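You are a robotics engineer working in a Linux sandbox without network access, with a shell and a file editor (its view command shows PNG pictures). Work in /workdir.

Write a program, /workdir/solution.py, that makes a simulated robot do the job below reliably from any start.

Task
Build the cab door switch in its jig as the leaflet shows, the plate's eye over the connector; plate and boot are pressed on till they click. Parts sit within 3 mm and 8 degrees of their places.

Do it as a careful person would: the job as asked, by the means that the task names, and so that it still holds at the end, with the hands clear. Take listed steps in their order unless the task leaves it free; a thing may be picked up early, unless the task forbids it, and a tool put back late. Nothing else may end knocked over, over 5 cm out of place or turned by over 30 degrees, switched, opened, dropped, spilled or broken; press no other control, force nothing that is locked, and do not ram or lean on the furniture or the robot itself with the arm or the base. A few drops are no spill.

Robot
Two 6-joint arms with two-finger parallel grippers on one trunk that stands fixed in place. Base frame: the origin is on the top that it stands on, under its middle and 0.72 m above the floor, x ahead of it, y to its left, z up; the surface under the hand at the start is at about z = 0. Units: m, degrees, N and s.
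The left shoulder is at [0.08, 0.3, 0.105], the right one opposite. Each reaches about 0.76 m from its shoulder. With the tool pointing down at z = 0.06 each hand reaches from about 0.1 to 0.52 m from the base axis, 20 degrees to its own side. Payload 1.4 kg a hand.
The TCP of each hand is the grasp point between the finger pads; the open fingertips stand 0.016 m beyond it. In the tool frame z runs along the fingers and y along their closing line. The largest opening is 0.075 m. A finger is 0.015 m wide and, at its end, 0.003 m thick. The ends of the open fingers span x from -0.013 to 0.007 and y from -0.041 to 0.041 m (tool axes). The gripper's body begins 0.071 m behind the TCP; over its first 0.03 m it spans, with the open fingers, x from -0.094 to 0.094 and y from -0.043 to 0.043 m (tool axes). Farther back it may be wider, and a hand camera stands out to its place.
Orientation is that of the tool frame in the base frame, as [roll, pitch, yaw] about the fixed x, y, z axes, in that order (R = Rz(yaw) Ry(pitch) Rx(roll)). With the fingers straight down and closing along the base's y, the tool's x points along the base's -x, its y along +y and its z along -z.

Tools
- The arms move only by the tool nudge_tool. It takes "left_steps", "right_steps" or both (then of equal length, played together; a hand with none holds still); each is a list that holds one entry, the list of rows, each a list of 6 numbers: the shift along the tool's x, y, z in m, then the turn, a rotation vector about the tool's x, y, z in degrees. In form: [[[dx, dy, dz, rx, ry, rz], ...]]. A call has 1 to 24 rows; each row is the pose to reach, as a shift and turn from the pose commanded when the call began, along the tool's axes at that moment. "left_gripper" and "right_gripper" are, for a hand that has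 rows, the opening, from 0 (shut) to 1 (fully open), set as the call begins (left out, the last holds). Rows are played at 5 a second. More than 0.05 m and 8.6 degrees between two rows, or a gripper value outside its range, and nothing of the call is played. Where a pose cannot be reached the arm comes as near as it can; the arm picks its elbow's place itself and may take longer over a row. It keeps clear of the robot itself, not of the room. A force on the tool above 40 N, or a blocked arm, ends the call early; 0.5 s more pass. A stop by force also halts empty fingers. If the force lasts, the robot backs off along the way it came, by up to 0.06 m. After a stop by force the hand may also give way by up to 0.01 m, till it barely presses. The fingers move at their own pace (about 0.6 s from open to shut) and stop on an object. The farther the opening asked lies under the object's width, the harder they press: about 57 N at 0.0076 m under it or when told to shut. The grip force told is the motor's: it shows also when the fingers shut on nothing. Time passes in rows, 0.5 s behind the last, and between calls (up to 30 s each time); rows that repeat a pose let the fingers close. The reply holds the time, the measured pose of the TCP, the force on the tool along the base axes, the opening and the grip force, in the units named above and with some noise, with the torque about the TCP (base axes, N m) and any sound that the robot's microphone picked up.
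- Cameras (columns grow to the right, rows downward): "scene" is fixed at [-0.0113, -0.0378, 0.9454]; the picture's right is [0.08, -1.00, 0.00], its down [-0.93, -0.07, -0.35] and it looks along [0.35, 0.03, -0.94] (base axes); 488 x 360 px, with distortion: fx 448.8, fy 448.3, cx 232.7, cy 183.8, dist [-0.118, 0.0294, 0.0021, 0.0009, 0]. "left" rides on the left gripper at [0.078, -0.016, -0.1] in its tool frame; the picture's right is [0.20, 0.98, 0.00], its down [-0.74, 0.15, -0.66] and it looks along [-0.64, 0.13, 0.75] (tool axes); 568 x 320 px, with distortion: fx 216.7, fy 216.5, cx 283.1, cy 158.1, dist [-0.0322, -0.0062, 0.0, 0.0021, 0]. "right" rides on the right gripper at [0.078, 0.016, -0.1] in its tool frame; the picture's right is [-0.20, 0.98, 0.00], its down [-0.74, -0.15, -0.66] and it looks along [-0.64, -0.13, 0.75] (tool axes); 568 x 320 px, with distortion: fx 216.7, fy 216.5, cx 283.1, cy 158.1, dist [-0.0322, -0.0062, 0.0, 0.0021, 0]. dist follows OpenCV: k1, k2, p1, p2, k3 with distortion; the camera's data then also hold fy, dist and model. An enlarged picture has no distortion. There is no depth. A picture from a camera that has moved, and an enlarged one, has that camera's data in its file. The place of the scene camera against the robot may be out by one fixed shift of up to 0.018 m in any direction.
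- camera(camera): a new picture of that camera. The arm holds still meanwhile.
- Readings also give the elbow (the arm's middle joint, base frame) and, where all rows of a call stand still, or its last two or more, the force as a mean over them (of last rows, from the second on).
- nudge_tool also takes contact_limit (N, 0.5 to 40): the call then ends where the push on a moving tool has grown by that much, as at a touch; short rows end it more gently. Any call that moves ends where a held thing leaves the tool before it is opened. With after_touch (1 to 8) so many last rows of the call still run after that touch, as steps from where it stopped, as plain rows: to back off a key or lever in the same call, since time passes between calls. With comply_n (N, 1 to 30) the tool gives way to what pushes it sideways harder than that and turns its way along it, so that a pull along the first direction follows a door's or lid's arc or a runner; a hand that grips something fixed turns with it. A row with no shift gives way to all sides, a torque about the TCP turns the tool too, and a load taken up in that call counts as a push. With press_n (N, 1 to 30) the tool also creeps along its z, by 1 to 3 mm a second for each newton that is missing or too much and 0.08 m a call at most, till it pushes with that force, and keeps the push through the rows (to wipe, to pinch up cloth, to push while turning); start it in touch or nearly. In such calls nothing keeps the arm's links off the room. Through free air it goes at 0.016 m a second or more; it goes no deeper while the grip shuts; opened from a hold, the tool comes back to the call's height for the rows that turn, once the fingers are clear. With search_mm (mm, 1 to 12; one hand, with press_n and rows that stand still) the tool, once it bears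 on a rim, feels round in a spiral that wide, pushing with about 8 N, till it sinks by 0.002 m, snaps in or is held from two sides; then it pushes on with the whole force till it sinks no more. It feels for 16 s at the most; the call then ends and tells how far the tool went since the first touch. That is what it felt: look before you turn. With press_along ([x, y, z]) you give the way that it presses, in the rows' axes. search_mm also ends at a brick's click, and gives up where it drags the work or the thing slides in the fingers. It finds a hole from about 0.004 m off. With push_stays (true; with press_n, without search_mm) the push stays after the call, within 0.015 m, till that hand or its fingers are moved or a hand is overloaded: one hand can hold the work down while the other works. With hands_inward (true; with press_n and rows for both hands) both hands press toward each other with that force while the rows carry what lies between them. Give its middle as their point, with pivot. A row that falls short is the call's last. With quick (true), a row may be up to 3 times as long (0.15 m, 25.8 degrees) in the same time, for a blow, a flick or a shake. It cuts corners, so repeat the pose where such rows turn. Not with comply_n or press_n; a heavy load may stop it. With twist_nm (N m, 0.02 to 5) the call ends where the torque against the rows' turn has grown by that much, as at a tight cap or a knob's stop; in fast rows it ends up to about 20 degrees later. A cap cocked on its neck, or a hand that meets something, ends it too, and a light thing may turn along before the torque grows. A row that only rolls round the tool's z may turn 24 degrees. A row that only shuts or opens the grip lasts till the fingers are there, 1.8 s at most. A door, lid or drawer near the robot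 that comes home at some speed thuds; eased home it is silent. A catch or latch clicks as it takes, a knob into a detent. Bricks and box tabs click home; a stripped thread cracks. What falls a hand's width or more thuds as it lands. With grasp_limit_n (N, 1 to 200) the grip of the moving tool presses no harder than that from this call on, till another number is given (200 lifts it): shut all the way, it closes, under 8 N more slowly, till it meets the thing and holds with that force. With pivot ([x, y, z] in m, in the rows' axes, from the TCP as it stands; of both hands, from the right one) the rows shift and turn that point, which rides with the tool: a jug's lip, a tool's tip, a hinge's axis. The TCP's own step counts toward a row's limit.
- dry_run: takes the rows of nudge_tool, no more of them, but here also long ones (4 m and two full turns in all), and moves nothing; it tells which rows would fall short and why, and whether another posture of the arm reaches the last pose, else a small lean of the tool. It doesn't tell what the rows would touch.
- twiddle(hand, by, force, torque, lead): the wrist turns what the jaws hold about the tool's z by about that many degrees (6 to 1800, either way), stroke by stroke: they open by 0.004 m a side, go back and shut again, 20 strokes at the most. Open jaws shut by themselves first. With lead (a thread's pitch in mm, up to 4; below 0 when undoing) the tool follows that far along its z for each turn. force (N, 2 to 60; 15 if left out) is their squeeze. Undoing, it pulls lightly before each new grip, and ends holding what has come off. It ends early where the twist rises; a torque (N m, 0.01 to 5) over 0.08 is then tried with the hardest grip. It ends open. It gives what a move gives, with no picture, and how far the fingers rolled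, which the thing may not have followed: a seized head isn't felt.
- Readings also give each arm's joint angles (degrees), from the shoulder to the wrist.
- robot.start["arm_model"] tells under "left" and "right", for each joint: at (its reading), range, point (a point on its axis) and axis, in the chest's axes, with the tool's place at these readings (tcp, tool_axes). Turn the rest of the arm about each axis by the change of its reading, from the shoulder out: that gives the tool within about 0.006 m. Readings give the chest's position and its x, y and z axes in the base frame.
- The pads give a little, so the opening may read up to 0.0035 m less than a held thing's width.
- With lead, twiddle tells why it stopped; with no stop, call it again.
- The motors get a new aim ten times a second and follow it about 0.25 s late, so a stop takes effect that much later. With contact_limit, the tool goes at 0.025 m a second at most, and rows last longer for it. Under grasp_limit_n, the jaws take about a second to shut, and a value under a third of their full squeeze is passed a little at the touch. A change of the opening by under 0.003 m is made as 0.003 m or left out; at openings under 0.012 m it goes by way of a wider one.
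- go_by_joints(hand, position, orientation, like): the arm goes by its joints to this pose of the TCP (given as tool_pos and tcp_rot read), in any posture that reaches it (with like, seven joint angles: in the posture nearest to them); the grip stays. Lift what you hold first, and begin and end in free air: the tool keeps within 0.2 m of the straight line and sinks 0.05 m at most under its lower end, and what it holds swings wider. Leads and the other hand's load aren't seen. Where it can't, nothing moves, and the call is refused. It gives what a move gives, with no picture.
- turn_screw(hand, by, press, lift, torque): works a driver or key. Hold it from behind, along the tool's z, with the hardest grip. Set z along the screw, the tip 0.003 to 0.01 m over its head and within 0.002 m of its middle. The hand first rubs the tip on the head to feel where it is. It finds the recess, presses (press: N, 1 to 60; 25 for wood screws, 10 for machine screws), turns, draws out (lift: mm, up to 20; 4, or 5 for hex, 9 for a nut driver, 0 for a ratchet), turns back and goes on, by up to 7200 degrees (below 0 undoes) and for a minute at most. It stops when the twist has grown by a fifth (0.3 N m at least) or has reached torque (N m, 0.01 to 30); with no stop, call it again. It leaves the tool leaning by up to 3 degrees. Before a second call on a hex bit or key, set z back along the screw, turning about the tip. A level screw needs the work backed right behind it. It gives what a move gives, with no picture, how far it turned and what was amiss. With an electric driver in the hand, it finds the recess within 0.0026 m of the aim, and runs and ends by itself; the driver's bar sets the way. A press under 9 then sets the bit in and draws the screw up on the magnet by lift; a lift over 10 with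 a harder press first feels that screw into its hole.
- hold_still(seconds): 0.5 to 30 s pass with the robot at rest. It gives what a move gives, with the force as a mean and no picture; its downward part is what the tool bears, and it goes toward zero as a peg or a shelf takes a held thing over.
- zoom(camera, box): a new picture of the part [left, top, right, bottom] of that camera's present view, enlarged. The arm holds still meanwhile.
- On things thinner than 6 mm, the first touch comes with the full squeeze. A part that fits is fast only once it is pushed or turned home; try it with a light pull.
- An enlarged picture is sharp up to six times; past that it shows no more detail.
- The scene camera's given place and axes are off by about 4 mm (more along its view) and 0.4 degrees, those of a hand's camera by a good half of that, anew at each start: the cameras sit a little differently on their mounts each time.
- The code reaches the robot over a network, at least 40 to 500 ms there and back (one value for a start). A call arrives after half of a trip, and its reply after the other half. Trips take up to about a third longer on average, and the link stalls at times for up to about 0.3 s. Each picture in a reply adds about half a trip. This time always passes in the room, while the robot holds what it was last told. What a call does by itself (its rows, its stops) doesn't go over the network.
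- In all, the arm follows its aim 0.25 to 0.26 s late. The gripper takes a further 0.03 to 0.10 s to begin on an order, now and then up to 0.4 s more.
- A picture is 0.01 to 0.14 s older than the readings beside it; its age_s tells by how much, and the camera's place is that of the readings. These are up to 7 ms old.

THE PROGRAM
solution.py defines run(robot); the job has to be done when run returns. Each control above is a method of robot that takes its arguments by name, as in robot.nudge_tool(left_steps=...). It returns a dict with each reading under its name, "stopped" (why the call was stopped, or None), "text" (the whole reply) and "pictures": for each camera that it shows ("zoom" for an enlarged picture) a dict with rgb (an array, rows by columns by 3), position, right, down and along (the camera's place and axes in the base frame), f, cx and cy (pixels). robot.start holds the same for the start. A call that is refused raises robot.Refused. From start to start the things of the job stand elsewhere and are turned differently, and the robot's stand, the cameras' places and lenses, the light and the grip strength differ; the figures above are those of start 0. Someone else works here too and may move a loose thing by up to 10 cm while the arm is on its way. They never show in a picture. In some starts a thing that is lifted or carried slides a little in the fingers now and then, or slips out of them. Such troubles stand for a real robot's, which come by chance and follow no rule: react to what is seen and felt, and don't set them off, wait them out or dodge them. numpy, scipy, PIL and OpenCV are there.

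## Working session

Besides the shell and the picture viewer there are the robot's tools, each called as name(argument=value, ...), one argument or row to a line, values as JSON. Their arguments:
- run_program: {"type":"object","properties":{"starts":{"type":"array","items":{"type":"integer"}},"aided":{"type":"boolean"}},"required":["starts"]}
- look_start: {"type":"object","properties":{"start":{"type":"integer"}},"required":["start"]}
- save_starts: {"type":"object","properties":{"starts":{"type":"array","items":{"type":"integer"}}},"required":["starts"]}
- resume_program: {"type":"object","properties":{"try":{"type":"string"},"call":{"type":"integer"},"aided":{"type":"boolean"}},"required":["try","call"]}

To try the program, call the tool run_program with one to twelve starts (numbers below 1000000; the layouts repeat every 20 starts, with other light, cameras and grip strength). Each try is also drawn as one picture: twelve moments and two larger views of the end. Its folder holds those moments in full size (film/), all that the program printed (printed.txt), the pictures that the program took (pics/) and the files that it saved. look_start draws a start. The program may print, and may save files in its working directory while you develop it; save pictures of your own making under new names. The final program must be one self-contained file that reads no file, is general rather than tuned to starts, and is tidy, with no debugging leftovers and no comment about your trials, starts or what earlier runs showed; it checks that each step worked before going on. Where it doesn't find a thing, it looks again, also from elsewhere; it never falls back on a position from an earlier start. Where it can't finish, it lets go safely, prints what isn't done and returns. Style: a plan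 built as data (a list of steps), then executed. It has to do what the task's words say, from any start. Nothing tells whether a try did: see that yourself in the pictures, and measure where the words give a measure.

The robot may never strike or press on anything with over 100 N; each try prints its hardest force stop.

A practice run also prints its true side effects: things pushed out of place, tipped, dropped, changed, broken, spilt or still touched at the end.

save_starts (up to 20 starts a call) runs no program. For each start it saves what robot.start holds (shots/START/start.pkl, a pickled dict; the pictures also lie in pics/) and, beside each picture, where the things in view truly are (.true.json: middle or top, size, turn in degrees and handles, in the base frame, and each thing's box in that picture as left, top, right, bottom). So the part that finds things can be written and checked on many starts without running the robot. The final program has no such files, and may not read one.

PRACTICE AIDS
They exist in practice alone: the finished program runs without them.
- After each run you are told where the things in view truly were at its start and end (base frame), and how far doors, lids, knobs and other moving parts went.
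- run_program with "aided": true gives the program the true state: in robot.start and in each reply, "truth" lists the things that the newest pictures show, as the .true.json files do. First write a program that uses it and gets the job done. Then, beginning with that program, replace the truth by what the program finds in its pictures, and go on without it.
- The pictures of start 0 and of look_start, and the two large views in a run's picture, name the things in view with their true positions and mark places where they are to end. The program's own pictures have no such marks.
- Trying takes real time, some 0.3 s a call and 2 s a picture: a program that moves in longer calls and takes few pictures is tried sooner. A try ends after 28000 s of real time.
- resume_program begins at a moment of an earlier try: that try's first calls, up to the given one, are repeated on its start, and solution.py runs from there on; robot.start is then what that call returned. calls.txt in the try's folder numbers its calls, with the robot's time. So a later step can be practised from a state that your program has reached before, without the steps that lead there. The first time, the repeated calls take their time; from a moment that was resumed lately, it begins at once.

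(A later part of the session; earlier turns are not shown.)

```bash
cd /workdir; ls; wc -l src/*.py; cat dev/final.py; cat dev/mk.sh
```

```text
__pycache__
dev
pics
runs
shots
solution.py
src
start0
tmp
    99 src/a_geometry.py
   122 src/b_shapes.py
   240 src/c_fit.py
   221 src/d_parts.py
   332 src/e_arm.py
   204 src/f_find.py
   364 src/g_bench.py
   583 src/h_job.py
    55 src/i_plan.py
  2220 total
import glob,re,ast
s=''.join(open(f).read() for f in sorted(glob.glob('/workdir/src/[a-y]_*.py')))
out=[]
for l in s.split('\n'):
    t=l.strip()
    if t.startswith("print('") or re.match(r"if .*: print\('",t) or t.startswith('np.set_printoptions'): continue
    out.append(l)
s='\n'.join(out)
def sub(a,b):
    global s
    assert s.count(a)==1,(a,s.count(a)); s=s.replace(a,b)
sub('print(label, job.arms[0].reply["clock"], job.arms[1].reply["clock"])','print(label)')
sub('before, shown = belief.pose, value > 0.3 or fit.score > 0.65','shown = value > 0.3 or fit.score > 0.65')
sub('cost, place, tool = self.best_release(arm)','_, place, tool = self.best_release(arm)')
ast.parse(s)
open('/workdir/solution.py','w').write(s)
open('/workdir/tmp/final_last.py','w').write(s)
print(len(s.split('\n')),'lines')
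#!/bin/bash
# mk.sh [extra files]: dev build with recorder
cd /workdir; cat src/[a-y]_*.py "$@" dev/rec.py > solution.py; python3 -m py_compile solution.py && wc -l solution.py
```

```bash
cd /workdir; cat src/a_geometry.py src/b_shapes.py src/c_fit.py
```

```text
import copy
import heapq
import itertools
from dataclasses import dataclass, field, replace
from functools import cached_property, lru_cache
from operator import itemgetter

import cv2
import numpy as np
from scipy.ndimage import maximum_filter1d
from scipy.optimize import least_squares
from scipy.spatial import ConvexHull
from scipy.spatial.distance import cdist
from scipy.spatial.transform import Rotation

MM = 1e-3
DEG = np.pi / 180
STEP = np.repeat([MM, DEG], 3)
X, Y, Z = np.eye(3)
first = itemgetter(0)


# ---------------------------------------------------------------- poses (4 x 4 matrices)

def unit(v):
    return v / np.maximum(np.linalg.norm(v, axis=-1, keepdims=True), 1e-12)


def turn(vector):
    return cv2.Rodrigues(np.asarray(vector, float))[0]


def turn_vector(R):
    return Rotation.from_matrix(R).as_rotvec()


def turn_onto(a, b):
    """The smallest rotation that takes direction a to direction b."""
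    axis = np.cross(a, b)
    if np.linalg.norm(axis) < 1e-9:
        axis = np.cross(a, [0.48, 0.6, 0.64])
    return turn(unit(axis) * angle(a, b))


def angle(a, b):
    return np.arctan2(np.linalg.norm(np.cross(a, b)), np.dot(a, b))


def bearing(v):
    return np.arctan2(v[1], v[0])


def wrap(a):
    return (a + np.pi) % (2 * np.pi) - np.pi


def pose(position=(0, 0, 0), R=np.eye(3)):
    T = np.eye(4)
    T[:3, :3], T[:3, 3] = R, position
    return T


def inv(T):
    return pose(-T[:3, :3].T @ T[:3, 3], T[:3, :3].T)


def apply(T, points):
    return np.asarray(points, float) @ T[:3, :3].T + T[:3, 3]


def shifted(T, shift):
    return pose(T[:3, 3] + shift, T[:3, :3])


def moved(T, step):
    """T shifted by step[:3] and turned about its own origin by step[3:], in the outer axes."""
    return pose(T[:3, 3] + step[:3], turn(step[3:]) @ T[:3, :3])


def difference(A, B):
    """The step with moved(B, step) == A."""
    return np.r_[A[:3, 3] - B[:3, 3], turn_vector(A[:3, :3] @ B[:3, :3].T)]


def with_spin(T, like):
    """T turned about its own z axis so that it faces as nearly as may be as the other pose does."""
    return pose(T[:3, 3], turn_onto(like[:3, 2], T[:3, 2]) @ like[:3, :3])


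def axes_along(z, y):
    """The rotation with this z axis whose y axis is as near as may be to y."""
    x = unit(np.cross(y, z))
    return np.c_[x, np.cross(unit(z), x), unit(z)]


def hand_axes(heading, pitch=0.0, roll=0.0):
    """Fingers down, camera looking towards heading; pitch swings the fingertips that way."""
    return turn(heading * Z) @ turn(-pitch * Y) @ turn(roll * X) @ np.diag([-1.0, 1, -1])


# ---------------------------------------------------------------- shapes

class Shape:
    """The edges, round outlines, convex pieces and some inner points of a thing. Built in mm, kept in m.

    An edge point shows where its two faces look to different sides of the line of sight; a sharp
    edge is given two opposite faces, so that it always shows. The first marks edge points are
    those that tell the thing from others with a like outline.
    """

    def __init__(self, spacing=1.5):
        self.spacing = spacing
        self.edges = np.zeros((0, 4, 3))
        self.round = np.zeros((0, 6))
        self.corners = np.zeros((0, 3))
        self.inner = np.zeros((0, 3))
        self.solids = []
        self.marks = 0

    @property
    def middle(self):
        return (self.corners.min(axis=0) + self.corners.max(axis=0)) / 2

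    def shares(self, length):
        n = max(2, int(round(length / self.spacing)))
        return (np.arange(n)[:, None] + 0.5) / n

    def add(self, points, tangents, faces):
        self.edges = np.vstack([self.edges, np.stack(np.broadcast_arrays(points * MM, unit(tangents), *faces), 1)])

    def line(self, *corners, faces=(Z, -Z)):
        for a, b in zip(np.array(corners, float), np.array(corners[1:], float)):
            self.add(a + self.shares(np.linalg.norm(b - a)) * (b - a), b - a, faces)

    def loop(self, outline, z):
        self.line(*[(x, y, z) for x, y in list(outline) + [outline[0]]])

    def ring(self, radius, z, x=0.0, y=0.0, arc=(0, 360), slopes=((0, 1), (0, -1))):
        a = (arc[0] + (arc[1] - arc[0]) * self.shares(radius * (arc[1] - arc[0]) * DEG)) * DEG
        out = np.cos(a) * X + np.sin(a) * Y
        self.add([x, y, z] + radius * out, np.cross(Z, out), [nr * out + nz * Z for nr, nz in slopes])

    def solid(self, corners):
        corners = np.array(corners, float) * MM
        hull = ConvexHull(corners)
        self.solids.append(np.unique(hull.equations.round(7), axis=0))
        self.corners = np.vstack([self.corners, corners])
        spots = np.random.default_rng(0).uniform(hull.min_bound, hull.max_bound, (min(int(hull.area * 1e5), 200), 3))
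        self.inner = np.vstack([self.inner, spots[(spots @ hull.equations[:, :3].T + hull.equations[:, 3]).max(axis=1) < -0.5 * MM]])

    def block(self, xs, ys, zs, edges=True):
        self.solid(list(itertools.product(xs, ys, zs)))
        if edges:
            outline = rectangle(xs, ys)
            for z in zs:
                self.loop(outline, z)
            for x, y in outline:
                self.line((x, y, zs[0]), (x, y, zs[1]))

    def post(self, profile, x=0.0, y=0.0):
        a = np.arange(16) * np.pi / 8
        self.solid([(x + r * np.cos(b), y + r * np.sin(b), z) for r, z in profile for b in a])

    def lathe(self, profile, x=0.0, y=0.0):
        """A convex body of revolution about an upright axis; profile is (radius, z) from the bottom up."""
        self.post(profile, x, y)
        profile = np.array(profile, float)
        sides = np.diff(profile, axis=0)
        slopes = np.vstack([(0, -1), unit(sides[:, ::-1] * [1, -1]), (0, 1)])
        for k, (radius, z) in enumerate(profile):
            self.ring(radius, z, x, y, slopes=slopes[k:k + 2])
        for start, side, slope in zip(profile, sides, slopes[1:]):
            along = start + self.shares(np.linalg.norm(side)) * side
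            self.round = np.vstack([self.round, np.c_[along * MM, np.tile([x * MM, y * MM, *slope], (len(along), 1))]])

    def outline(self, eye):
        """Edge points and their directions as seen from eye, and which of them show."""
        r, z, x, y, nr, nz = np.repeat(self.round, 2, axis=0).T
        cos = (r * nr - nz * (eye[2] - z)) / np.maximum(nr * np.hypot(eye[0] - x, eye[1] - y), 1e-9)
        a = np.arctan2(eye[1] - y, eye[0] - x) + np.arccos(np.clip(cos, -1, 1)) * np.tile([1, -1], len(self.round))
        rim = np.c_[x + r * np.cos(a), y + r * np.sin(a), z]
        along = unit(np.cross(np.c_[nr * np.cos(a), nr * np.sin(a), nz], rim - eye))
        points, tangents, face, other_face = self.edges.transpose(1, 0, 2)
        shows = (face * (eye - points)).sum(axis=1) * (other_face * (eye - points)).sum(axis=1) <= 0
        return np.vstack([points, rim]), np.vstack([tangents, along]), np.r_[shows, np.abs(cos) < 1]

    def hides(self, eye, points, grow=-0.15 * MM):
        """Which points lie behind or inside the shape, grown by the given margin."""
        hidden, rays = np.zeros(len(points), bool), (points - eye).T
        for planes in self.solids:
            gap = (planes[:, :3] @ eye + planes[:, 3] - grow)[:, None]
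            rate = planes[:, :3] @ rays
            if ((gap > 0) & (gap + rate > 0)).all(axis=1).any():
                continue
            t = -gap / np.where(np.abs(rate) < 1e-12, 1e-12, rate)
            hidden |= np.where(rate < 0, t, 0).max(axis=0) < np.minimum(np.where(rate >= 0, t, 1).min(axis=0), 1)
        return hidden

    def gap_to(self, points):
        """A lower bound of each point's distance from the shape; negative inside."""
        return np.min([(p[:, :3] @ points.T + p[:, 3:]).max(axis=0) for p in self.solids], axis=0)


class Squashed:
    """A shape as it looks when stretched by a factor along each of its axes."""

    def __init__(self, shape, factors):
        self.shape, self.factors = shape, factors
        self.middle, self.marks = shape.middle * factors, shape.marks

    def outline(self, eye):
        points, tangents, shows = self.shape.outline(eye / self.factors)
        return points * self.factors, tangents * self.factors, shows

    def hides(self, eye, points):
        return self.shape.hides(eye / self.factors, points / self.factors)


def rectangle(xs, ys):
    return [(xs[0], ys[0]), (xs[1], ys[0]), (xs[1], ys[1]), (xs[0], ys[1])]


# ---------------------------------------------------------------- pictures and edge fitting

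BORDER = 80


def tone_of(rgb):
    return np.log(np.asarray(rgb, np.float32) + 20)


def pick_pixels(image, pixels):
    if np.size(pixels) == 0:
        return np.zeros((0, image.shape[2]))
    flat = np.asarray(pixels, np.float32).reshape(len(pixels), -1, 2)
    values = cv2.remap(image, flat, None, cv2.INTER_LINEAR, borderMode=cv2.BORDER_REPLICATE)
    return values.reshape(np.shape(pixels)[:-1] + image.shape[2:])


class View:
    """A picture with its camera's pose (x right, y down, z along the view); blockers are (shape, pose, margin)."""

    def __init__(self, picture, camera, blockers=()):
        self.picture = picture
        self.rgb = np.ascontiguousarray(picture["rgb"][:, :, :3])
        self.f, self.centre = picture["f"], np.array([picture["cx"], picture["cy"]])
        self.size = np.array(self.rgb.shape[1::-1])
        self.camera = camera
        self.blockers = list(blockers)
        self.blurs, self.maps, self.fills = {}, {}, {}

    @cached_property
    def tone(self):
        return tone_of(self.rgb)

    @property
    def eye(self):
        return self.camera[:3, 3]

    def project(self, points):
        p = (np.asarray(points) - self.eye) @ self.camera[:3, :3]
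        return self.centre + self.f * p[..., :2] / np.maximum(p[..., 2:], 1e-3)

    def rays(self, pixels):
        p = (np.atleast_2d(pixels) - self.centre) / self.f
        return unit(np.c_[p, np.ones(len(p))] @ self.camera[:3, :3].T)

    def on_level(self, pixels, z):
        """Where the pixels' rays meet the level plane at height z."""
        rays = self.rays(pixels)
        return self.eye + rays * (z - self.eye[2]) / np.minimum(rays[:, 2:], -1e-3)

    def inside(self, pixels, margin=3):
        return np.all((pixels > margin) & (pixels < self.size - 1 - margin), axis=-1)

    def open_to(self, points, anywhere=False):
        """Which points are in the picture (or anywhere) with nothing known in front of them."""
        seen = self.inside(self.project(points)) | anywhere
        for shape, T, grow in self.blockers:
            back = inv(T)
            seen[seen] = ~shape.hides(apply(back, self.eye), apply(back, points[seen]), grow)
        return seen

    def scale(self, point):
        """Pixels per metre at a point."""
        return self.f / max((point - self.eye) @ self.camera[:3, 2], 0.02)

    def blurred(self, blur):
        if blur not in self.blurs:
            self.blurs[blur] = cv2.GaussianBlur(self.tone, (0, 0), blur)
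        return self.blurs[blur]

    def sample(self, pixels, blur):
        return pick_pixels(self.blurred(blur), pixels)

    @cached_property
    def qualities(self):
        cast = np.float32(self.picture.get("cast", 0))
        r, g, b = cv2.split(np.minimum(self.blurred(0.6) - cast, tone_of(255) - cast.max()))
        detail = cv2.GaussianBlur(np.abs(self.blurred(0.6) - self.blurred(1.4))[:, :, 0], (0, 0), 1.5)
        return np.dstack([g, r - b, g - (r + b) / 2, detail])

    @cached_property
    def corners(self):
        return sum(cv2.cornerMinEigenVal(channel, 7) for channel in cv2.split(self.blurred(1)))

    def colours(self, pixels):
        """Brightness, redness, greenness and the strength of fine detail at the pixels, freed of the camera's cast."""
        return pick_pixels(self.qualities, pixels)

    def filled(self, point):
        """The view with the gaps of a wire coil near the point filled in, so that it shows as one body."""
        size = 2 * int(1.7 * MM * self.scale(point) + 1) + 1
        if size not in self.fills:
            disc = cv2.getStructuringElement(cv2.MORPH_ELLIPSE, (size, size))
            tone = cv2.GaussianBlur(self.tone[:, :, 0], (0, 0), 0.6)
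            closed, opened = (cv2.morphologyEx(tone, way, disc) for way in (cv2.MORPH_CLOSE, cv2.MORPH_OPEN))
            wiry = cv2.morphologyEx(np.minimum(closed - opened, 0.4), cv2.MORPH_CLOSE, disc)
            self.fills[size] = np.dstack([0.6 * closed, 1.5 * wiry, 0 * wiry]), {}, {}
        view = copy.copy(self)
        view.tone, view.blurs, view.maps = self.fills[size]
        return view

    def edge_maps(self, scale):
        """How clear (in per cent) an edge of each of eight directions is near each pixel, at about a pixel a mm."""
        shrink = 1 / max(1, round(scale * MM / 0.65) / 2)
        if shrink not in self.maps:
            tone = cv2.resize(self.tone, None, fx=shrink, fy=shrink, interpolation=cv2.INTER_AREA)
            tone = cv2.GaussianBlur(tone, (0, 0), 0.7)
            gx, gy = (cv2.Sobel(tone, -1, dx, 1 - dx, scale=0.25) for dx in (1, 0))
            a, b = (gx * gx - gy * gy).sum(axis=2), 2 * (gx * gy).sum(axis=2)
            size = np.hypot(a, b) ** 0.5
            strength = np.clip((size - 0.025) / 0.12, 0, 1) * (size / (cv2.dilate(size, np.ones((3, 3))) + 1e-6))
            maps = [cv2.dilate(strength * ((1 + np.cos(np.arctan2(b, a) - k * np.pi / 4)) / 2) ** 4, np.ones((3, 3)))
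                    for k in range(8)]
            maps = (100 * np.array(maps) - 50 * np.roll(maps, 4, axis=0)).astype(np.int8)
            self.maps[shrink] = np.pad(maps, ((0, 0), (BORDER, BORDER), (BORDER, BORDER)))
        return shrink, self.maps[shrink]

    def edges_of(self, shape, T, anywhere=False):
        """The shape's visible edge points: indices, places, pixels and normals in the picture."""
        eye = apply(inv(T), self.eye)
        points, tangents, seen = shape.outline(eye)
        seen[seen] = ~shape.hides(eye, points[seen])
        index = np.flatnonzero(seen)
        index = index[self.open_to(apply(T, points[index]), anywhere)]
        places = apply(T, points[index])
        pixels = self.project(places)
        along = unit(self.project(places + 1e-4 * tangents[index] @ T[:3, :3].T) - pixels)
        return index, places, pixels, along[:, ::-1] * [1, -1]

    def steps(self, pixels, normals, reach, keep=4):
        """Offsets and strengths of the clearest steps in tone along each normal."""
        blur = 0.8 if reach < 10 else 1.5
        offsets = np.arange(-np.ceil(reach) - 2, np.ceil(reach) + 3)
        along = normals[:, ::-1] * [1, -1]
        line = pixels[:, None] + offsets[:, None] * normals[:, None]
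        lanes = [self.sample(line + k * blur * along[:, None], blur) for k in (-2, 0, 2)]
        tones = sum(lanes) / 3
        across = np.linalg.norm(tones[:, 2:] - tones[:, :-2], axis=2) * blur
        sideways = np.linalg.norm(lanes[2] - lanes[0], axis=2)[:, 1:-1] / 2
        before, mid, after = across[:, :-2], across[:, 1:-1], across[:, 2:]
        peak = (mid > before) & (mid >= after) & (mid > 1.5 * sideways[:, 1:-1]) & (mid > 0.035)
        where = offsets[2:-2] + 0.5 * (before - after) / np.minimum(before - 2 * mid + after, -1e-9)
        strength = np.where(peak, mid, 0)
        best = np.argsort(-strength, axis=1)[:, :keep]
        return np.take_along_axis(where, best, 1), np.take_along_axis(strength, best, 1)


@dataclass
class Fit:
    pose: np.ndarray
    score: float = 0.0
    seen: int = 0
    information: np.ndarray = field(default_factory=lambda: np.zeros((6, 6)))
    marks: float = 1.0


def match(where, strength, offset, width):
    """For each edge point the likeliest step near its present offset, and a weight for it."""
    likely = np.minimum(strength / 0.25, 1) ** 0.7 * np.exp(-0.5 * ((where - offset[:, None]) / width) ** 2)
    best = likely.argmax(axis=1)[:, None]
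    return np.take_along_axis(where, best, 1)[:, 0], np.take_along_axis(likely, best, 1)[:, 0]


def fit_shape(shape, views, guess, spread, reaches=(4, 2, 1, 0.6), prior=None):
    """Fits a shape's edges to the views.

    spread says how far each of the six coordinates may stray from the prior (the guess if none
    is given), or is a 6 x 6 information matrix. reaches are the search widths in mm, round by
    round. The score is the share of edge points that found a step in the picture.
    """
    prior = guess if prior is None else prior
    hold = spread if np.ndim(spread) == 2 else np.diag(1 / np.square(spread))
    T, result = guess, Fit(guess)
    for reach in reaches:
        parts, marks = [], []
        for view in views:
            index, places, pixels, normals = view.edges_of(shape, T)
            if len(places) < 8:
                continue
            marks += list(index < shape.marks)
            scale = view.scale(T[:3, 3])
            p = (places - view.eye) @ view.camera[:3, :3]
            depth = -(normals * p[:, :2]).sum(axis=1) / p[:, 2]
            push = view.f / p[:, 2:] * np.c_[normals, depth] @ view.camera[:3, :3].T
            width = max(reach * MM * scale, 2.0)
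            parts.append((np.c_[push, np.cross(places - T[:3, 3], push)], width, scale,
                          *view.steps(pixels, normals, width)))
        if not parts:
            return Fit(guess)
        step, off = np.zeros(6), difference(T, prior)
        for narrow in (0.6, 0.45, 0.35):
            information, pull = np.zeros((6, 6)), np.zeros(6)
            for J, width, scale, where, strength in parts:
                target, weight = match(where, strength, J @ step, narrow * width)
                weight = weight / (3 * max(narrow * width, 0.2 * MM * scale)) ** 2
                information += J.T @ (J * weight[:, None])
                pull += J.T @ (weight * target)
            step = np.linalg.solve(information + hold, pull - hold @ off)
        T = moved(T, step)
        hits = np.concatenate([
            ((np.abs(where - (J @ step)[:, None]) < max(0.3 * MM * scale, 0.9)) & (strength > 0.05)).any(axis=1)
            for J, width, scale, where, strength in parts])
        result = Fit(T, float(hits.mean()), len(hits), information, (hits[marks].sum() + 2) / (sum(marks) + 2))
    return result


def slides(reach, axes=(X, Y)):
    """A grid of shifts along two axes."""
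    steps = np.linspace(-reach, reach, 2 * int(reach / (0.8 * MM)) + 1)
    return np.stack(np.meshgrid(steps, steps), -1).reshape(-1, 2) @ np.array(axes)


def scan(shape, views, poses, shifts, keep=3):
    """Slides the shape's outline over the views from each pose; gives the best (score, pose) pairs."""
    found, moves = [], {}
    for T in poses:
        middle, totals, count = apply(T, shape.middle), np.zeros(len(shifts)), 0
        for view in views:
            _, _, pixels, normals = view.edges_of(shape, T, anywhere=True)
            if len(pixels) < 12:
                continue
            shrink, maps = view.edge_maps(view.scale(middle))
            key = (id(view), *middle.round(3))
            if key not in moves:
                move = (view.project(middle + shifts) - view.project(middle)) * shrink
                moves[key] = np.clip(np.round(move), 1 - BORDER, BORDER - 1).astype(int).T
            across, down = moves[key]
            size = (np.ptp(down) + 1, np.ptp(across) + 1)
            windows = np.lib.stride_tricks.sliding_window_view(maps, size, axis=(1, 2))
            bins = np.round(np.arctan2(normals[:, 1], normals[:, 0]) / (np.pi / 8)).astype(int) % 8
            u, v = (np.round((pixels + 0.5) * shrink - 0.5).astype(int) + BORDER + [across.min(), down.min()]).T
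            near = (u >= 0) & (u < windows.shape[2]) & (v >= 0) & (v < windows.shape[1])
            total = windows[bins[near], v[near], u[near]].sum(axis=0, dtype=np.int32)
            total = cv2.GaussianBlur(total.astype(np.float32) / 100, (0, 0), 0.8)
            totals += total[down - down.min(), across - across.min()]
            count += len(pixels)
        if count:
            found.append((totals.max() / count, shifted(T, shifts[totals.argmax()])))
    return sorted(found, key=lambda item: -item[0])[:keep]
```

```bash
cd /workdir; cat src/d_parts.py src/f_find.py
```

```text
# ---------------------------------------------------------------- the jig, the parts and the hand

def jig_shape():
    """Origin under the middle of the base, x towards the pocket's narrow end."""
    s = Shape(2.5)
    s.block((-60, 60), (-36.15, 36.15), (0, 9.8))
    for x, y in itertools.product((-51.35, 51.35), (-27.2, 27.2)):
        s.lathe([(4, 9.8), (4, 13.3)], x, y)
    outer, mouth = rectangle((-28.85, 34.05), (-24, 24)), rectangle((-20.95, 26.15), (-16, 16))
    for outline, z in ((outer, 9.8), (outer, 25), (mouth, 25), (rectangle((-19.45, 24.65), (-14.5, 14.5)), 23.3)):
        s.loop(outline, z)
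    for k in range(4):
        s.line((*outer[k], 9.8), (*outer[k], 25))
        s.solid([(*corner, z) for corner in (outer[k], outer[k - 1], mouth[k], mouth[k - 1]) for z in (9.8, 25)])
    for k in (-1, 1):
        s.line((24.65, k * 9.7, 22.7), (10.1, k * 9.7, 22.7), (10.1, k * 14.5, 22.7))
    return s


def lettering_shape():
    """The strip of the jig's base that bears its name."""
    s = Shape()
    s.block((-28, 28), (-34, -27), (9, 11), edges=False)
    return s


def housing_shape():
    """Origin under the bore, x towards the connector."""
    s = Shape()
    s.block((-13.85, 13.85), (-13.85, 13.85), (0, 35.8))
    s.block((13.85, 29.7), (-8.9, 8.9), (0.2, 18.3))
    s.ring(9.55, 35.8)
    s.ring(8.3, 34.4)
    s.line(*[(29.7, y, z) for y, z in ((-7.3, 1.8), (7.3, 1.8), (7.3, 16.7), (-7.3, 16.7), (-7.3, 1.8))])
    return s


def spring_shape():
    s = Shape(1.0)
    s.lathe([(6.8, 0.5), (6.8, 24.6)])
    return s


def plunger_shape():
    s = Shape(1.0)
    s.lathe([(4.2, 0), (4.2, 6.5)])
    s.lathe([(8.1, 6.5), (8.1, 10.1)])
    s.lathe([(6, 10.1), (6, 28.3), (5.6, 29.6), (4.7, 30.6), (3.4, 31)])
    return s


def plate_shape():
    """Origin on the underside in the middle of the collar, x towards the eye."""
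    s = Shape(1.3)
    for radius, z, x in ((3.1, 0, 42.3), (3.1, 2, 42.3), (6.55, 0, 0), (6.55, 7.1, 0)):
        s.ring(radius, z, x)
    s.marks = len(s.edges)
    nose = [(42.3 + 11.15 * np.cos(a), 11.15 * np.sin(a)) for a in np.linspace(-78, 78, 9) * DEG]
    body = [nose[-1], (14, 16.65), (-17.1, 16.65), (-17.1, -16.65), (14, -16.65), nose[0]]
    s.solid([(x, y, z) for x, y in body + nose for z in (0, 2)])
    for z in (0, 2):
        s.line(*[(x, y, z) for x, y in body])
        s.ring(11.15, z, 42.3, arc=(-78, 78))
    s.lathe([(9, 2), (9, 5.5), (7.6, 7.1)])
    for k in (-1, 1):
        s.line(*[(x, k * 17.05, z) for x, z in ((-9, 0), (-9, -9.4), (9, -9.4), (9, 0))])
        s.block((-9, 9), (k * 15.5, k * 17.05), (-9.4, 0), edges=False)
    return s


def boot_shape():
    s = Shape(1.0)
    s.ring(9.4, 0)
    s.marks = len(s.edges)
    s.lathe([(12.9, 0), (12.9, 8), (12.2, 11.2), (10, 14.8)])
    s.lathe([(10, 14.8), (10.5, 15.8), (7.4, 21.6), (6, 22)])
    return s


def board_shape():
    """The black kit board, which parts may lean or stand on."""
    s = Shape(2.5)
    s.block((-55, 55), (-30, 30), (0, 10))
    s.block((-47, 7), (-9, 9), (10, 22))
    s.lathe([(4, 10), (4, 20)], 36, -14)
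    return s


def leaflet_shape(length):
    """A leaning sheet with its foot along the y axis."""
    s = Shape()
    s.solid([(x, y, z) for y in (-length / 2, length / 2) for x, z in ((0, -20), (0, 0), (130, 265), (190, -20))])
    return s


def trunk_shape():
    """The camera post, the arms' feet and the bounds of the work to either side, in the base frame."""
    s = Shape()
    s.block((-300, 900), (-900, -435), (0, 900), edges=False)
    s.block((-300, 900), (480, 900), (0, 900), edges=False)
    s.post([(58, 0), (58, 35), (42, 70)])
    s.solid([(x + dx, y, z) for x, z in ((5, 70), (-230, 600)) for dx, y in rectangle((-28, 28), (-24, 24))])
    for y in (-300, 300):
        s.block((20, 100), (y - 95, y + 95), (0, 6), edges=False)
        s.post([(45, 0), (45, 120)], 70, y)
    return s


@lru_cache(maxsize=None)
def hand_shape(opening):
    """The hand in the tool frame, with the fingers this many mm apart."""
    s = Shape()
    for k in (-1, 1):
        def at(*corners):
            return [(x, k * (opening / 2 + 0.2 + y), z) for x, y, z in corners]
        s.line(*at((5.6, 2.75, 15), (5.95, 7.3, -11.5), (5.8, 23.5, -50)))
        s.line(*at((5.6, 0.2, 15.7), (5.6, 2.2, 15.7)))
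        knee = [(5.8, 0, -11.5), (5.8, 7.2, -11.5), (-41, 1.5, -11.5), (-41, 6, -11.5)]
        s.solid(at(*knee, (5.5, 0, 15.7), (5.5, 2.5, 15.7), (-5, 0, 15.7), (-5, 2.5, 15.7)))
        s.solid(at(*knee, *[(x, y, z) for x in (5.7, -95) for y in (3, 23.4) for z in (-53, -71)]))
    s.block((-95, 18), (-45, 45), (-101, -62), edges=False)
    s.block((-95, -10), (-32, 32), (-200, -101), edges=False)
    return s


@lru_cache(maxsize=None)
def hand_points(opening):
    """Points all over the hand, the camera and the wrist, in the tool frame."""
    fingers = [(x, k * (opening / 2 + y), z)
               for z, far, thick in ((16, -5, 3), (11, -12, 4), (6, -18, 5), (0, -26, 6), (-11, -41, 8), (-30, -65, 15), (-53, -95, 24))
               for x in np.linspace(6, far, 4) for y in (0, thick) for k in (-1, 1)]
    body = itertools.product((-95, -55, -20, 18), (-45, 0, 45), (-65, -101))
    camera = [(x, y, z) for x, z in ((95, -86), (111, -104), (80, -132), (62, -114)) for y in (-37, 37)]
    wrist = itertools.product((-95, -10), (-32, 32), (-150, -200))
    return np.array([*fingers, *body, *camera, *wrist]) * MM


@dataclass
class Look:
    """The range of View.colours on a thing, how much of it shows them, and the least contrast of its corners."""
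    low: tuple
    high: tuple
    share: float = 1.0
    contrast: float = 0.0

    def holds(self, colours):
        return np.all((colours >= self.low) & (colours <= self.high), axis=-1)


@dataclass(eq=False)
class Part:
    """Lengths are in m, heights in the part's own frame unless said otherwise."""
    name: str
    shape: Shape
    look: Look
    rests: list       # rotation vectors (degrees) to the ways it lies, the usual way first
    sides: tuple      # the directions in which the pads may close on it; none for a round part
    width: float      # between the pads
    grip: float       # height of the point that the pads take
    squeeze: float    # N
    mouth: float      # its height over the housing's bottom where it begins to enter
    release: float    # ... where it is let go
    spare: float      # how much higher than that it may be let go
    seat: float       # its height when it is home
    push: float = 0   # N with which it is pressed down before it is let go

    @property
    def round(self):
        return not self.sides

    @property
    def leanings(self):
        """Rotation vectors (degrees) to the ways it may lean on something."""
        if self.round:
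            return [tilt * Y for tilt in range(15, 181, 15)]
        return [turn(a * Z) @ (tilt * Y) for tilt in range(15, 166, 15)
                for a in np.linspace(0, 2 * np.pi, round(24 * np.sin(tilt * DEG)), endpoint=False)]

    def gripped(self, opening):
        """The shape as it looks between fingers this far apart; rubber gives."""
        return Squashed(self.shape, np.array([1, min(opening / self.width + 0.015, 1), 1])) if self.look is BLACK else self.shape

    def seen_in(self, view, point):
        return view.filled(point) if self.look is WIRE else view

    def resting(self, rests):
        """All the poses in which it may lie in these ways on the bench, with its middle over the origin."""
        poses = []
        for rest in rests:
            R = turn(np.array(rest) * DEG)
            corners = (self.shape.corners - self.shape.middle) @ R.T
            count = 1 if self.round and abs(R[2, 2]) > 0.99 else int(np.abs(corners[:, :2]).max() / (0.75 * MM))
            for yaw in np.arange(count) * 2 * np.pi / count:
                poses.append(pose(-corners[:, 2].min() * Z, turn(yaw * Z) @ R) @ pose(-self.shape.middle))
        return poses


BROWN = Look((3.5, 0.38, -0.14, 0), (5.3, 1.4, 0.1, 1), 0.65, 0.004)
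WIRE = Look((3.6, -0.9, -0.1, 0.016), (6, 0.4, 0.14, 1), 0.9, 0.003)
WHITE = Look((4.6, -0.2, -0.05, 0), (6, 0.38, 0.12, 0.045), 0.75, 0.0005)
STEEL = Look((4.2, -0.3, -0.06, 0), (6, 0.48, 0.14, 1), 0.55, 0.02)
BLACK = Look((0, -0.25, -0.08, 0), (4.5, 0.28, 0.08, 1), 0.7, 0.005)
SLATE = Look((3.3, -0.3, -0.07, 0), (4.8, 0.33, 0.07, 1))
GREEN = Look((0, -0.5, 0.13, 0), (6, 0.25, 1, 1))

UPRIGHT, UPSIDE_DOWN = (0, 0, 0), (180, 0, 0)
HOUSING = Part("housing", housing_shape(), BROWN, [UPRIGHT, (90, 0, 0), (-90, 0, 0), (0, -90, 0), (0, 132, 0), UPSIDE_DOWN],
               (X, Y), width=0.028, grip=0.028, squeeze=35, mouth=0.013, release=0.0, spare=0.0, seat=0.0, push=4)
SPRING = Part("spring", spring_shape(), WIRE, [UPRIGHT, (0, 90, 0)],
              (), width=0.0136, grip=0.021, squeeze=15, mouth=0.036, release=0.022, spare=0.008, seat=0.006)
PLUNGER = Part("plunger", plunger_shape(), WHITE, [UPRIGHT, (0, 97, 0), UPSIDE_DOWN],
               (), width=0.012, grip=0.024, squeeze=15, mouth=0.033, release=0.026, spare=0.002, seat=0.0245)
PLATE = Part("plate", plate_shape(), STEEL, [(0, 12, 0), (0, -12, 0), (0, 172, 0)],
             (Y,), width=0.034, grip=-0.002, squeeze=45, mouth=0.057, release=0.037, spare=0.0, seat=0.036, push=28)
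BOOT = Part("boot", boot_shape(), BLACK, [UPRIGHT, (0, 101, 0), UPSIDE_DOWN],
            (), width=0.026, grip=0.009, squeeze=5, mouth=0.057, release=0.041, spare=0.003, seat=0.038)
PARTS = [HOUSING, SPRING, PLUNGER, PLATE, BOOT]
JIG, LETTERING, BOARD, TRUNK = jig_shape(), lettering_shape(), board_shape(), trunk_shape()
POCKET = pose([-0.0054, 0, 0.012])


# ---------------------------------------------------------------- finding things in pictures

CELL = 0.05
FAINT, LIKELY, SURE = 0.24, 0.42, 0.62


def on_bench(places):
    return (np.abs(places[..., :2] - [0.29, 0]) < [0.27, 0.42]).all(axis=-1)


def patches(view, look, shortest, longest):
    """The poses of the oblong patches of a colour, each facing both ways."""
    pixels = np.mgrid[:view.size[1]:3, :view.size[0]:3][::-1].transpose(1, 2, 0)
    places = view.on_level(pixels.reshape(-1, 2), 0.015)
    mask = look.holds(view.colours(pixels)) & view.open_to(places).reshape(pixels.shape[:2])
    labels = cv2.connectedComponents(mask.astype(np.uint8))[1].ravel()
    found = []
    for label in np.flatnonzero(np.bincount(labels)[1:] > 35) + 1:
        corners = cv2.boxPoints(cv2.minAreaRect((places[labels == label, :2] / MM).astype(np.float32))) * MM
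        short, long = sorted((corners[1] - corners[0], corners[2] - corners[1]), key=np.linalg.norm)
        middle = np.r_[corners.mean(axis=0), 0]
        if shortest < np.linalg.norm(long) < longest and np.linalg.norm(short) > 0.018 and on_bench(middle):
            found += [pose(middle, turn(bearing(way * long) * Z)) for way in (1, -1)]
    return found


def fit_fixture(shape, view, guess, reach):
    """A large thing's pose in a view whose camera may be off by some centimetres and degrees."""
    spread = np.array([10, 10, 10, 4, 4, 10]) * STEP
    starts = scan(shape, [view], [guess @ pose(R=turn(a * DEG * Z)) for a in range(-9, 10, 3)], slides(reach))
    fits = [fit_shape(shape, [view], T, spread, (6, 4, 3, 2, 1.2, 0.7)) for _, T in starts]
    return max(fits + [Fit(guess)], key=lambda fit: fit.score * min(fit.seen, 200))


def find_fixture(shape, views, look, shortest, longest):
    """The pose of a large thing that stands level on the bench, or None."""
    fits = [fit_fixture(shape, view, T, 0.03) for view in views for T in patches(view, look, shortest, longest)]
    best = max(fits + [Fit(np.eye(4))], key=lambda fit: fit.score * min(fit.seen, 300))
    if best.score > 0.55 and best.seen > 120:
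        return pose(best.pose[:3, 3] * [1, 1, 0], turn(bearing(best.pose[:3, 0]) * Z))
    return None


def find_leaflets(views, jig):
    """The leaflets that stand behind the work, found by where they cut off the blue mat."""
    grid = np.stack(np.meshgrid(np.arange(0.25, 0.6, 0.002), np.arange(-0.44, 0.6, 0.01), 0.0), -1).reshape(-1, 3)
    grid = grid[JIG.gap_to(apply(inv(jig), grid)) > 0.025]
    feet, seen = np.zeros((0, 3)), np.zeros((0, 3))
    for view in views:
        places = grid[view.open_to(grid - 0.004 * X) & view.open_to(grid + 0.02 * X)]
        if len(places):
            tones = view.colours(view.project(places[:, None] + np.outer([-4, 4, 9, 14, 20], X) * MM))
            blue = tones[:, :, 1] < -0.3
            feet = np.vstack([feet, places[blue[:, 0] & ~blue[:, 1:].any(axis=1) & (tones[:, 1:, 0].max(axis=1) > 4.7)]])
            seen = np.vstack([seen, np.c_[places[:, :2], blue[:, 0]]])
    leaflets = []
    while len(feet):
        lines = [(x, slope) for x in np.arange(0.25, 0.6, 0.004) for slope in np.arange(-0.2, 0.21, 0.04)]
        near = [feet[np.abs(feet[:, 0] - x - slope * feet[:, 1]) < 0.008] for x, slope in lines]
        foot = max(near, key=lambda points: len(np.unique(points[:, 1])) + len(points) / 100)
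        ys = np.unique(foot[:, 1])
        ys = max(np.split(ys, np.flatnonzero(np.diff(ys) > 0.045) + 1), key=len)
        if len(ys) < 9:
            break
        foot = foot[(foot[:, 1] >= ys[0]) & (foot[:, 1] <= ys[-1])]
        slope, x = np.polyfit(foot[:, 1], foot[:, 0], 1)
        y = (ys[0] + ys[-1]) / 2
        mat_behind = seen[(np.abs(seen[:, 0] - x - slope * seen[:, 1] - 0.05) < 0.03) & (np.abs(seen[:, 1] - y) < 0.4 * np.ptp(ys)), 2]
        print('  leaflet',round(x+slope*y,3),round(y,3),round(np.ptp(ys),2),len(mat_behind),round(mat_behind.mean(),2))
        real = mat_behind.sum() <= 0.15 * len(mat_behind)
        if real:
            leaflets.append((leaflet_shape(np.ptp(ys) / MM + 40), pose([x + slope * y, y, 0], turn(-slope * Z))))
        feet = feet[(np.abs(feet[:, 1] - y) > np.ptp(ys) / 2 + 0.005) | (not real) & (np.abs(feet[:, 0] - x - slope * feet[:, 1]) > 0.012)]
    return leaflets


def edge_on(part, view, T):
    """Whether the part at this pose would show as a mere line."""
    return part is PLATE and abs(unit(view.eye - T[:3, 3]) @ T[:3, 2]) < 0.2


def rating(part, view, fit):
    """How well a fit shows the part: by its edges, its colour and how much of it is in sight."""
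    inner = apply(fit.pose, part.shape.inner)
    colours = view.colours(view.project(inner[view.open_to(inner)]))
    if len(colours) < 10 or edge_on(part, view, fit.pose):
        return 0.0
    colour = part.look.holds(colours).mean() / part.look.share
    value = fit.score * np.minimum([0.4 + 0.9 * fit.marks, len(colours) / len(inner) + 0.25, colour ** 2], 1).prod()
    if part.look is BROWN:
        around = apply(fit.pose, part.shape.middle) * [1, 1, 0] + slides(0.045)[::7]
        around = around[view.open_to(around)]
        brown = around[view.colours(view.project(around))[:, 1] > 0.8 * np.median(colours[:, 1])]
        back = inv(fit.pose)
        value *= (1 + part.shape.hides(apply(back, view.eye), apply(back, brown), 1.5 * MM).sum()) / (1 + len(brown))
    if part.look is WIRE:
        value = min(value * np.interp(coil_contrast(view, fit.pose), [0, 0.35], [0.75, 1.4]), 1)
    return value


def coil_contrast(view, spring):
    """How much more fine detail shows within the outline of a spring at this pose than just outside it."""
    wiry, inner = view.filled(spring[:3, 3]).tone[:, :, 1:], apply(spring, SPRING.shape.inner)
    _, _, pixels, normals = view.edges_of(SPRING.shape, spring, anywhere=True)
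    sides = [pick_pixels(wiry, pixels + way * 0.0025 * view.scale(spring[:3, 3]) * normals)[:, 0] for way in (1, -1)]
    return np.percentile(pick_pixels(wiry, view.project(inner[view.open_to(inner)]))[:, 0], 25) - np.median(np.minimum(*sides))


def shows_spring(view, housing):
    """Whether the coil shows down the bore of the housing at this pose, and nowhere over its top."""
    def wiry(points):
        points = apply(housing, points)
        points = points[view.inside(view.project(points))]
        return WIRE.holds(view.colours(view.project(points))).mean() if len(points) > 40 else np.nan
    grid, eye = slides(0.013), apply(inv(housing), view.eye)
    radii = np.linalg.norm(grid, axis=1)
    coil, top = grid[radii < 0.0065] + 0.03 * Z, grid[np.abs(radii - 0.0115) < 0.001] + 0.0358 * Z
    mouth = coil + (eye - coil) * 0.0058 / (eye[2] - 0.03)
    print('    spring',wiry(coil[np.linalg.norm(mouth[:, :2], axis=1) < 0.008]),wiry(top))
    return wiry(coil[np.linalg.norm(mouth[:, :2], axis=1) < 0.008]) > 0.35 and wiry(top) < 0.12


def refit(part, view, guess, reach, turns=(0,)):
    """The rating and the fit of the part near a guessed pose."""
    seen, middle = part.seen_in(view, guess[:3, 3]), pose(apply(guess, part.shape.middle))
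    poses = [middle @ pose(R=turn(a * DEG * Z)) @ inv(middle) @ guess for a in turns]
    tilt = 10 if part is PLATE else 4
    fits = [fit_shape(part.shape, [seen], T, np.array([5, 5, 5, tilt, tilt, 8]) * STEP, (3, 2, 1.2, 0.7, 0.5))
            for _, T in scan(part.shape, [seen], poses, slides(reach), 2)]
    return max([(rating(part, view, fit), fit) for fit in fits] + [(0.0, Fit(guess))], key=first)


def busy_cells(part, view):
    """The middles of the squares of bench in which the view shows corners or curves near the part's colour."""
    pixels = np.argwhere(view.corners[4:-4:2, 4:-4:2] > part.look.contrast)[:20000, ::-1] * 2 + 4
    if len(pixels) == 0:
        return []
    places = view.on_level(pixels[part.look.holds(view.colours(pixels))], 0.012)
    places = places[view.open_to(places) & on_bench(places)]
    cells, counts = np.unique(np.round(places[:, :2] / CELL), axis=0, return_counts=True)
    return np.c_[cells * CELL, 0 * counts][counts >= 5]


def detect(part, view, rests, cells):
    """The (rating, pose) pairs of whatever in these squares may be the part, lying in one of these ways."""
    shifts, found = slides(0.6 * CELL), []
    for rest in rests:
        poses, hits = part.resting([rest]), []
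        for cell in cells:
            tried = [shifted(T, cell) for T in poses if not edge_on(part, view, shifted(T, cell))]
            hits += scan(part.shape, [part.seen_in(view, cell)], tried, shifts, 4)
        for _, T in distinct(part, hits, 4):
            value, fit = refit(part, view, T, 0.002)
            found.append((value, fit.pose))
    return found


def alike(part, A, B, distance=0.012, degrees=25):
    """Whether two poses show the part lying the same way at the same place."""
    ways = angle(A[:3, 2], B[:3, 2]) if part.round else np.linalg.norm(difference(A, B)[3:])
    ways = min(ways, np.pi - ways) if part is SPRING else ways
    return ways < degrees * DEG and np.linalg.norm((apply(A, part.shape.middle) - apply(B, part.shape.middle))[:2]) < distance


def distinct(part, rated, count):
    """The best of the (rating, pose, ...) items whose poses differ from one another."""
    kept = []
    for item in sorted(rated, key=lambda item: -item[0]):
        if len(kept) < count and not any(alike(part, item[1], other[1]) for other in kept):
            kept.append(item)
    return kept


def cross_check(part, views, rated):
    """Rates the likeliest poses anew by all the views that show their places."""
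    poses = [T for value, T in distinct(part, rated, 7) if value > 0.3]
    totals, weights = np.zeros(len(poses)), np.full(len(poses), 0.15)
    for view in views:
        for k, T in enumerate(poses):
            share = view.open_to(apply(T, part.shape.inner)).mean()
            if share > 0.7 and not edge_on(part, view, T):
                totals[k] += share * refit(part, view, T, 0.012, (-4, 0, 4))[0]
                weights[k] += share
    return list(zip(totals / weights, poses))


@dataclass
class Belief:
    """A pose and its covariance, sharpened look by look while the hand moves about."""
    pose: np.ndarray
    covariance: np.ndarray
    camera: np.ndarray

    def add(self, fit, view):
        shift, swing = np.linalg.norm(difference(view.camera, self.camera).reshape(2, 3), axis=1)
        drift = np.repeat([0.5 * MM + 0.01 * shift + 3 * MM * swing, 0.2 * DEG + 0.02 * swing], 3)
        before = self.covariance + np.diag(drift ** 2)
        ray = np.r_[unit(fit.pose[:3, 3] - view.eye), 0, 0, 0]
        noise = np.linalg.inv(fit.information + np.eye(6)) + np.diag((0.3 * STEP) ** 2) + np.outer(ray, ray) * (3 * MM) ** 2
        gain = before @ np.linalg.inv(before + noise)
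        self.pose = moved(self.pose, gain @ difference(fit.pose, self.pose))
        self.covariance, self.camera = before - gain @ before, view.camera
```

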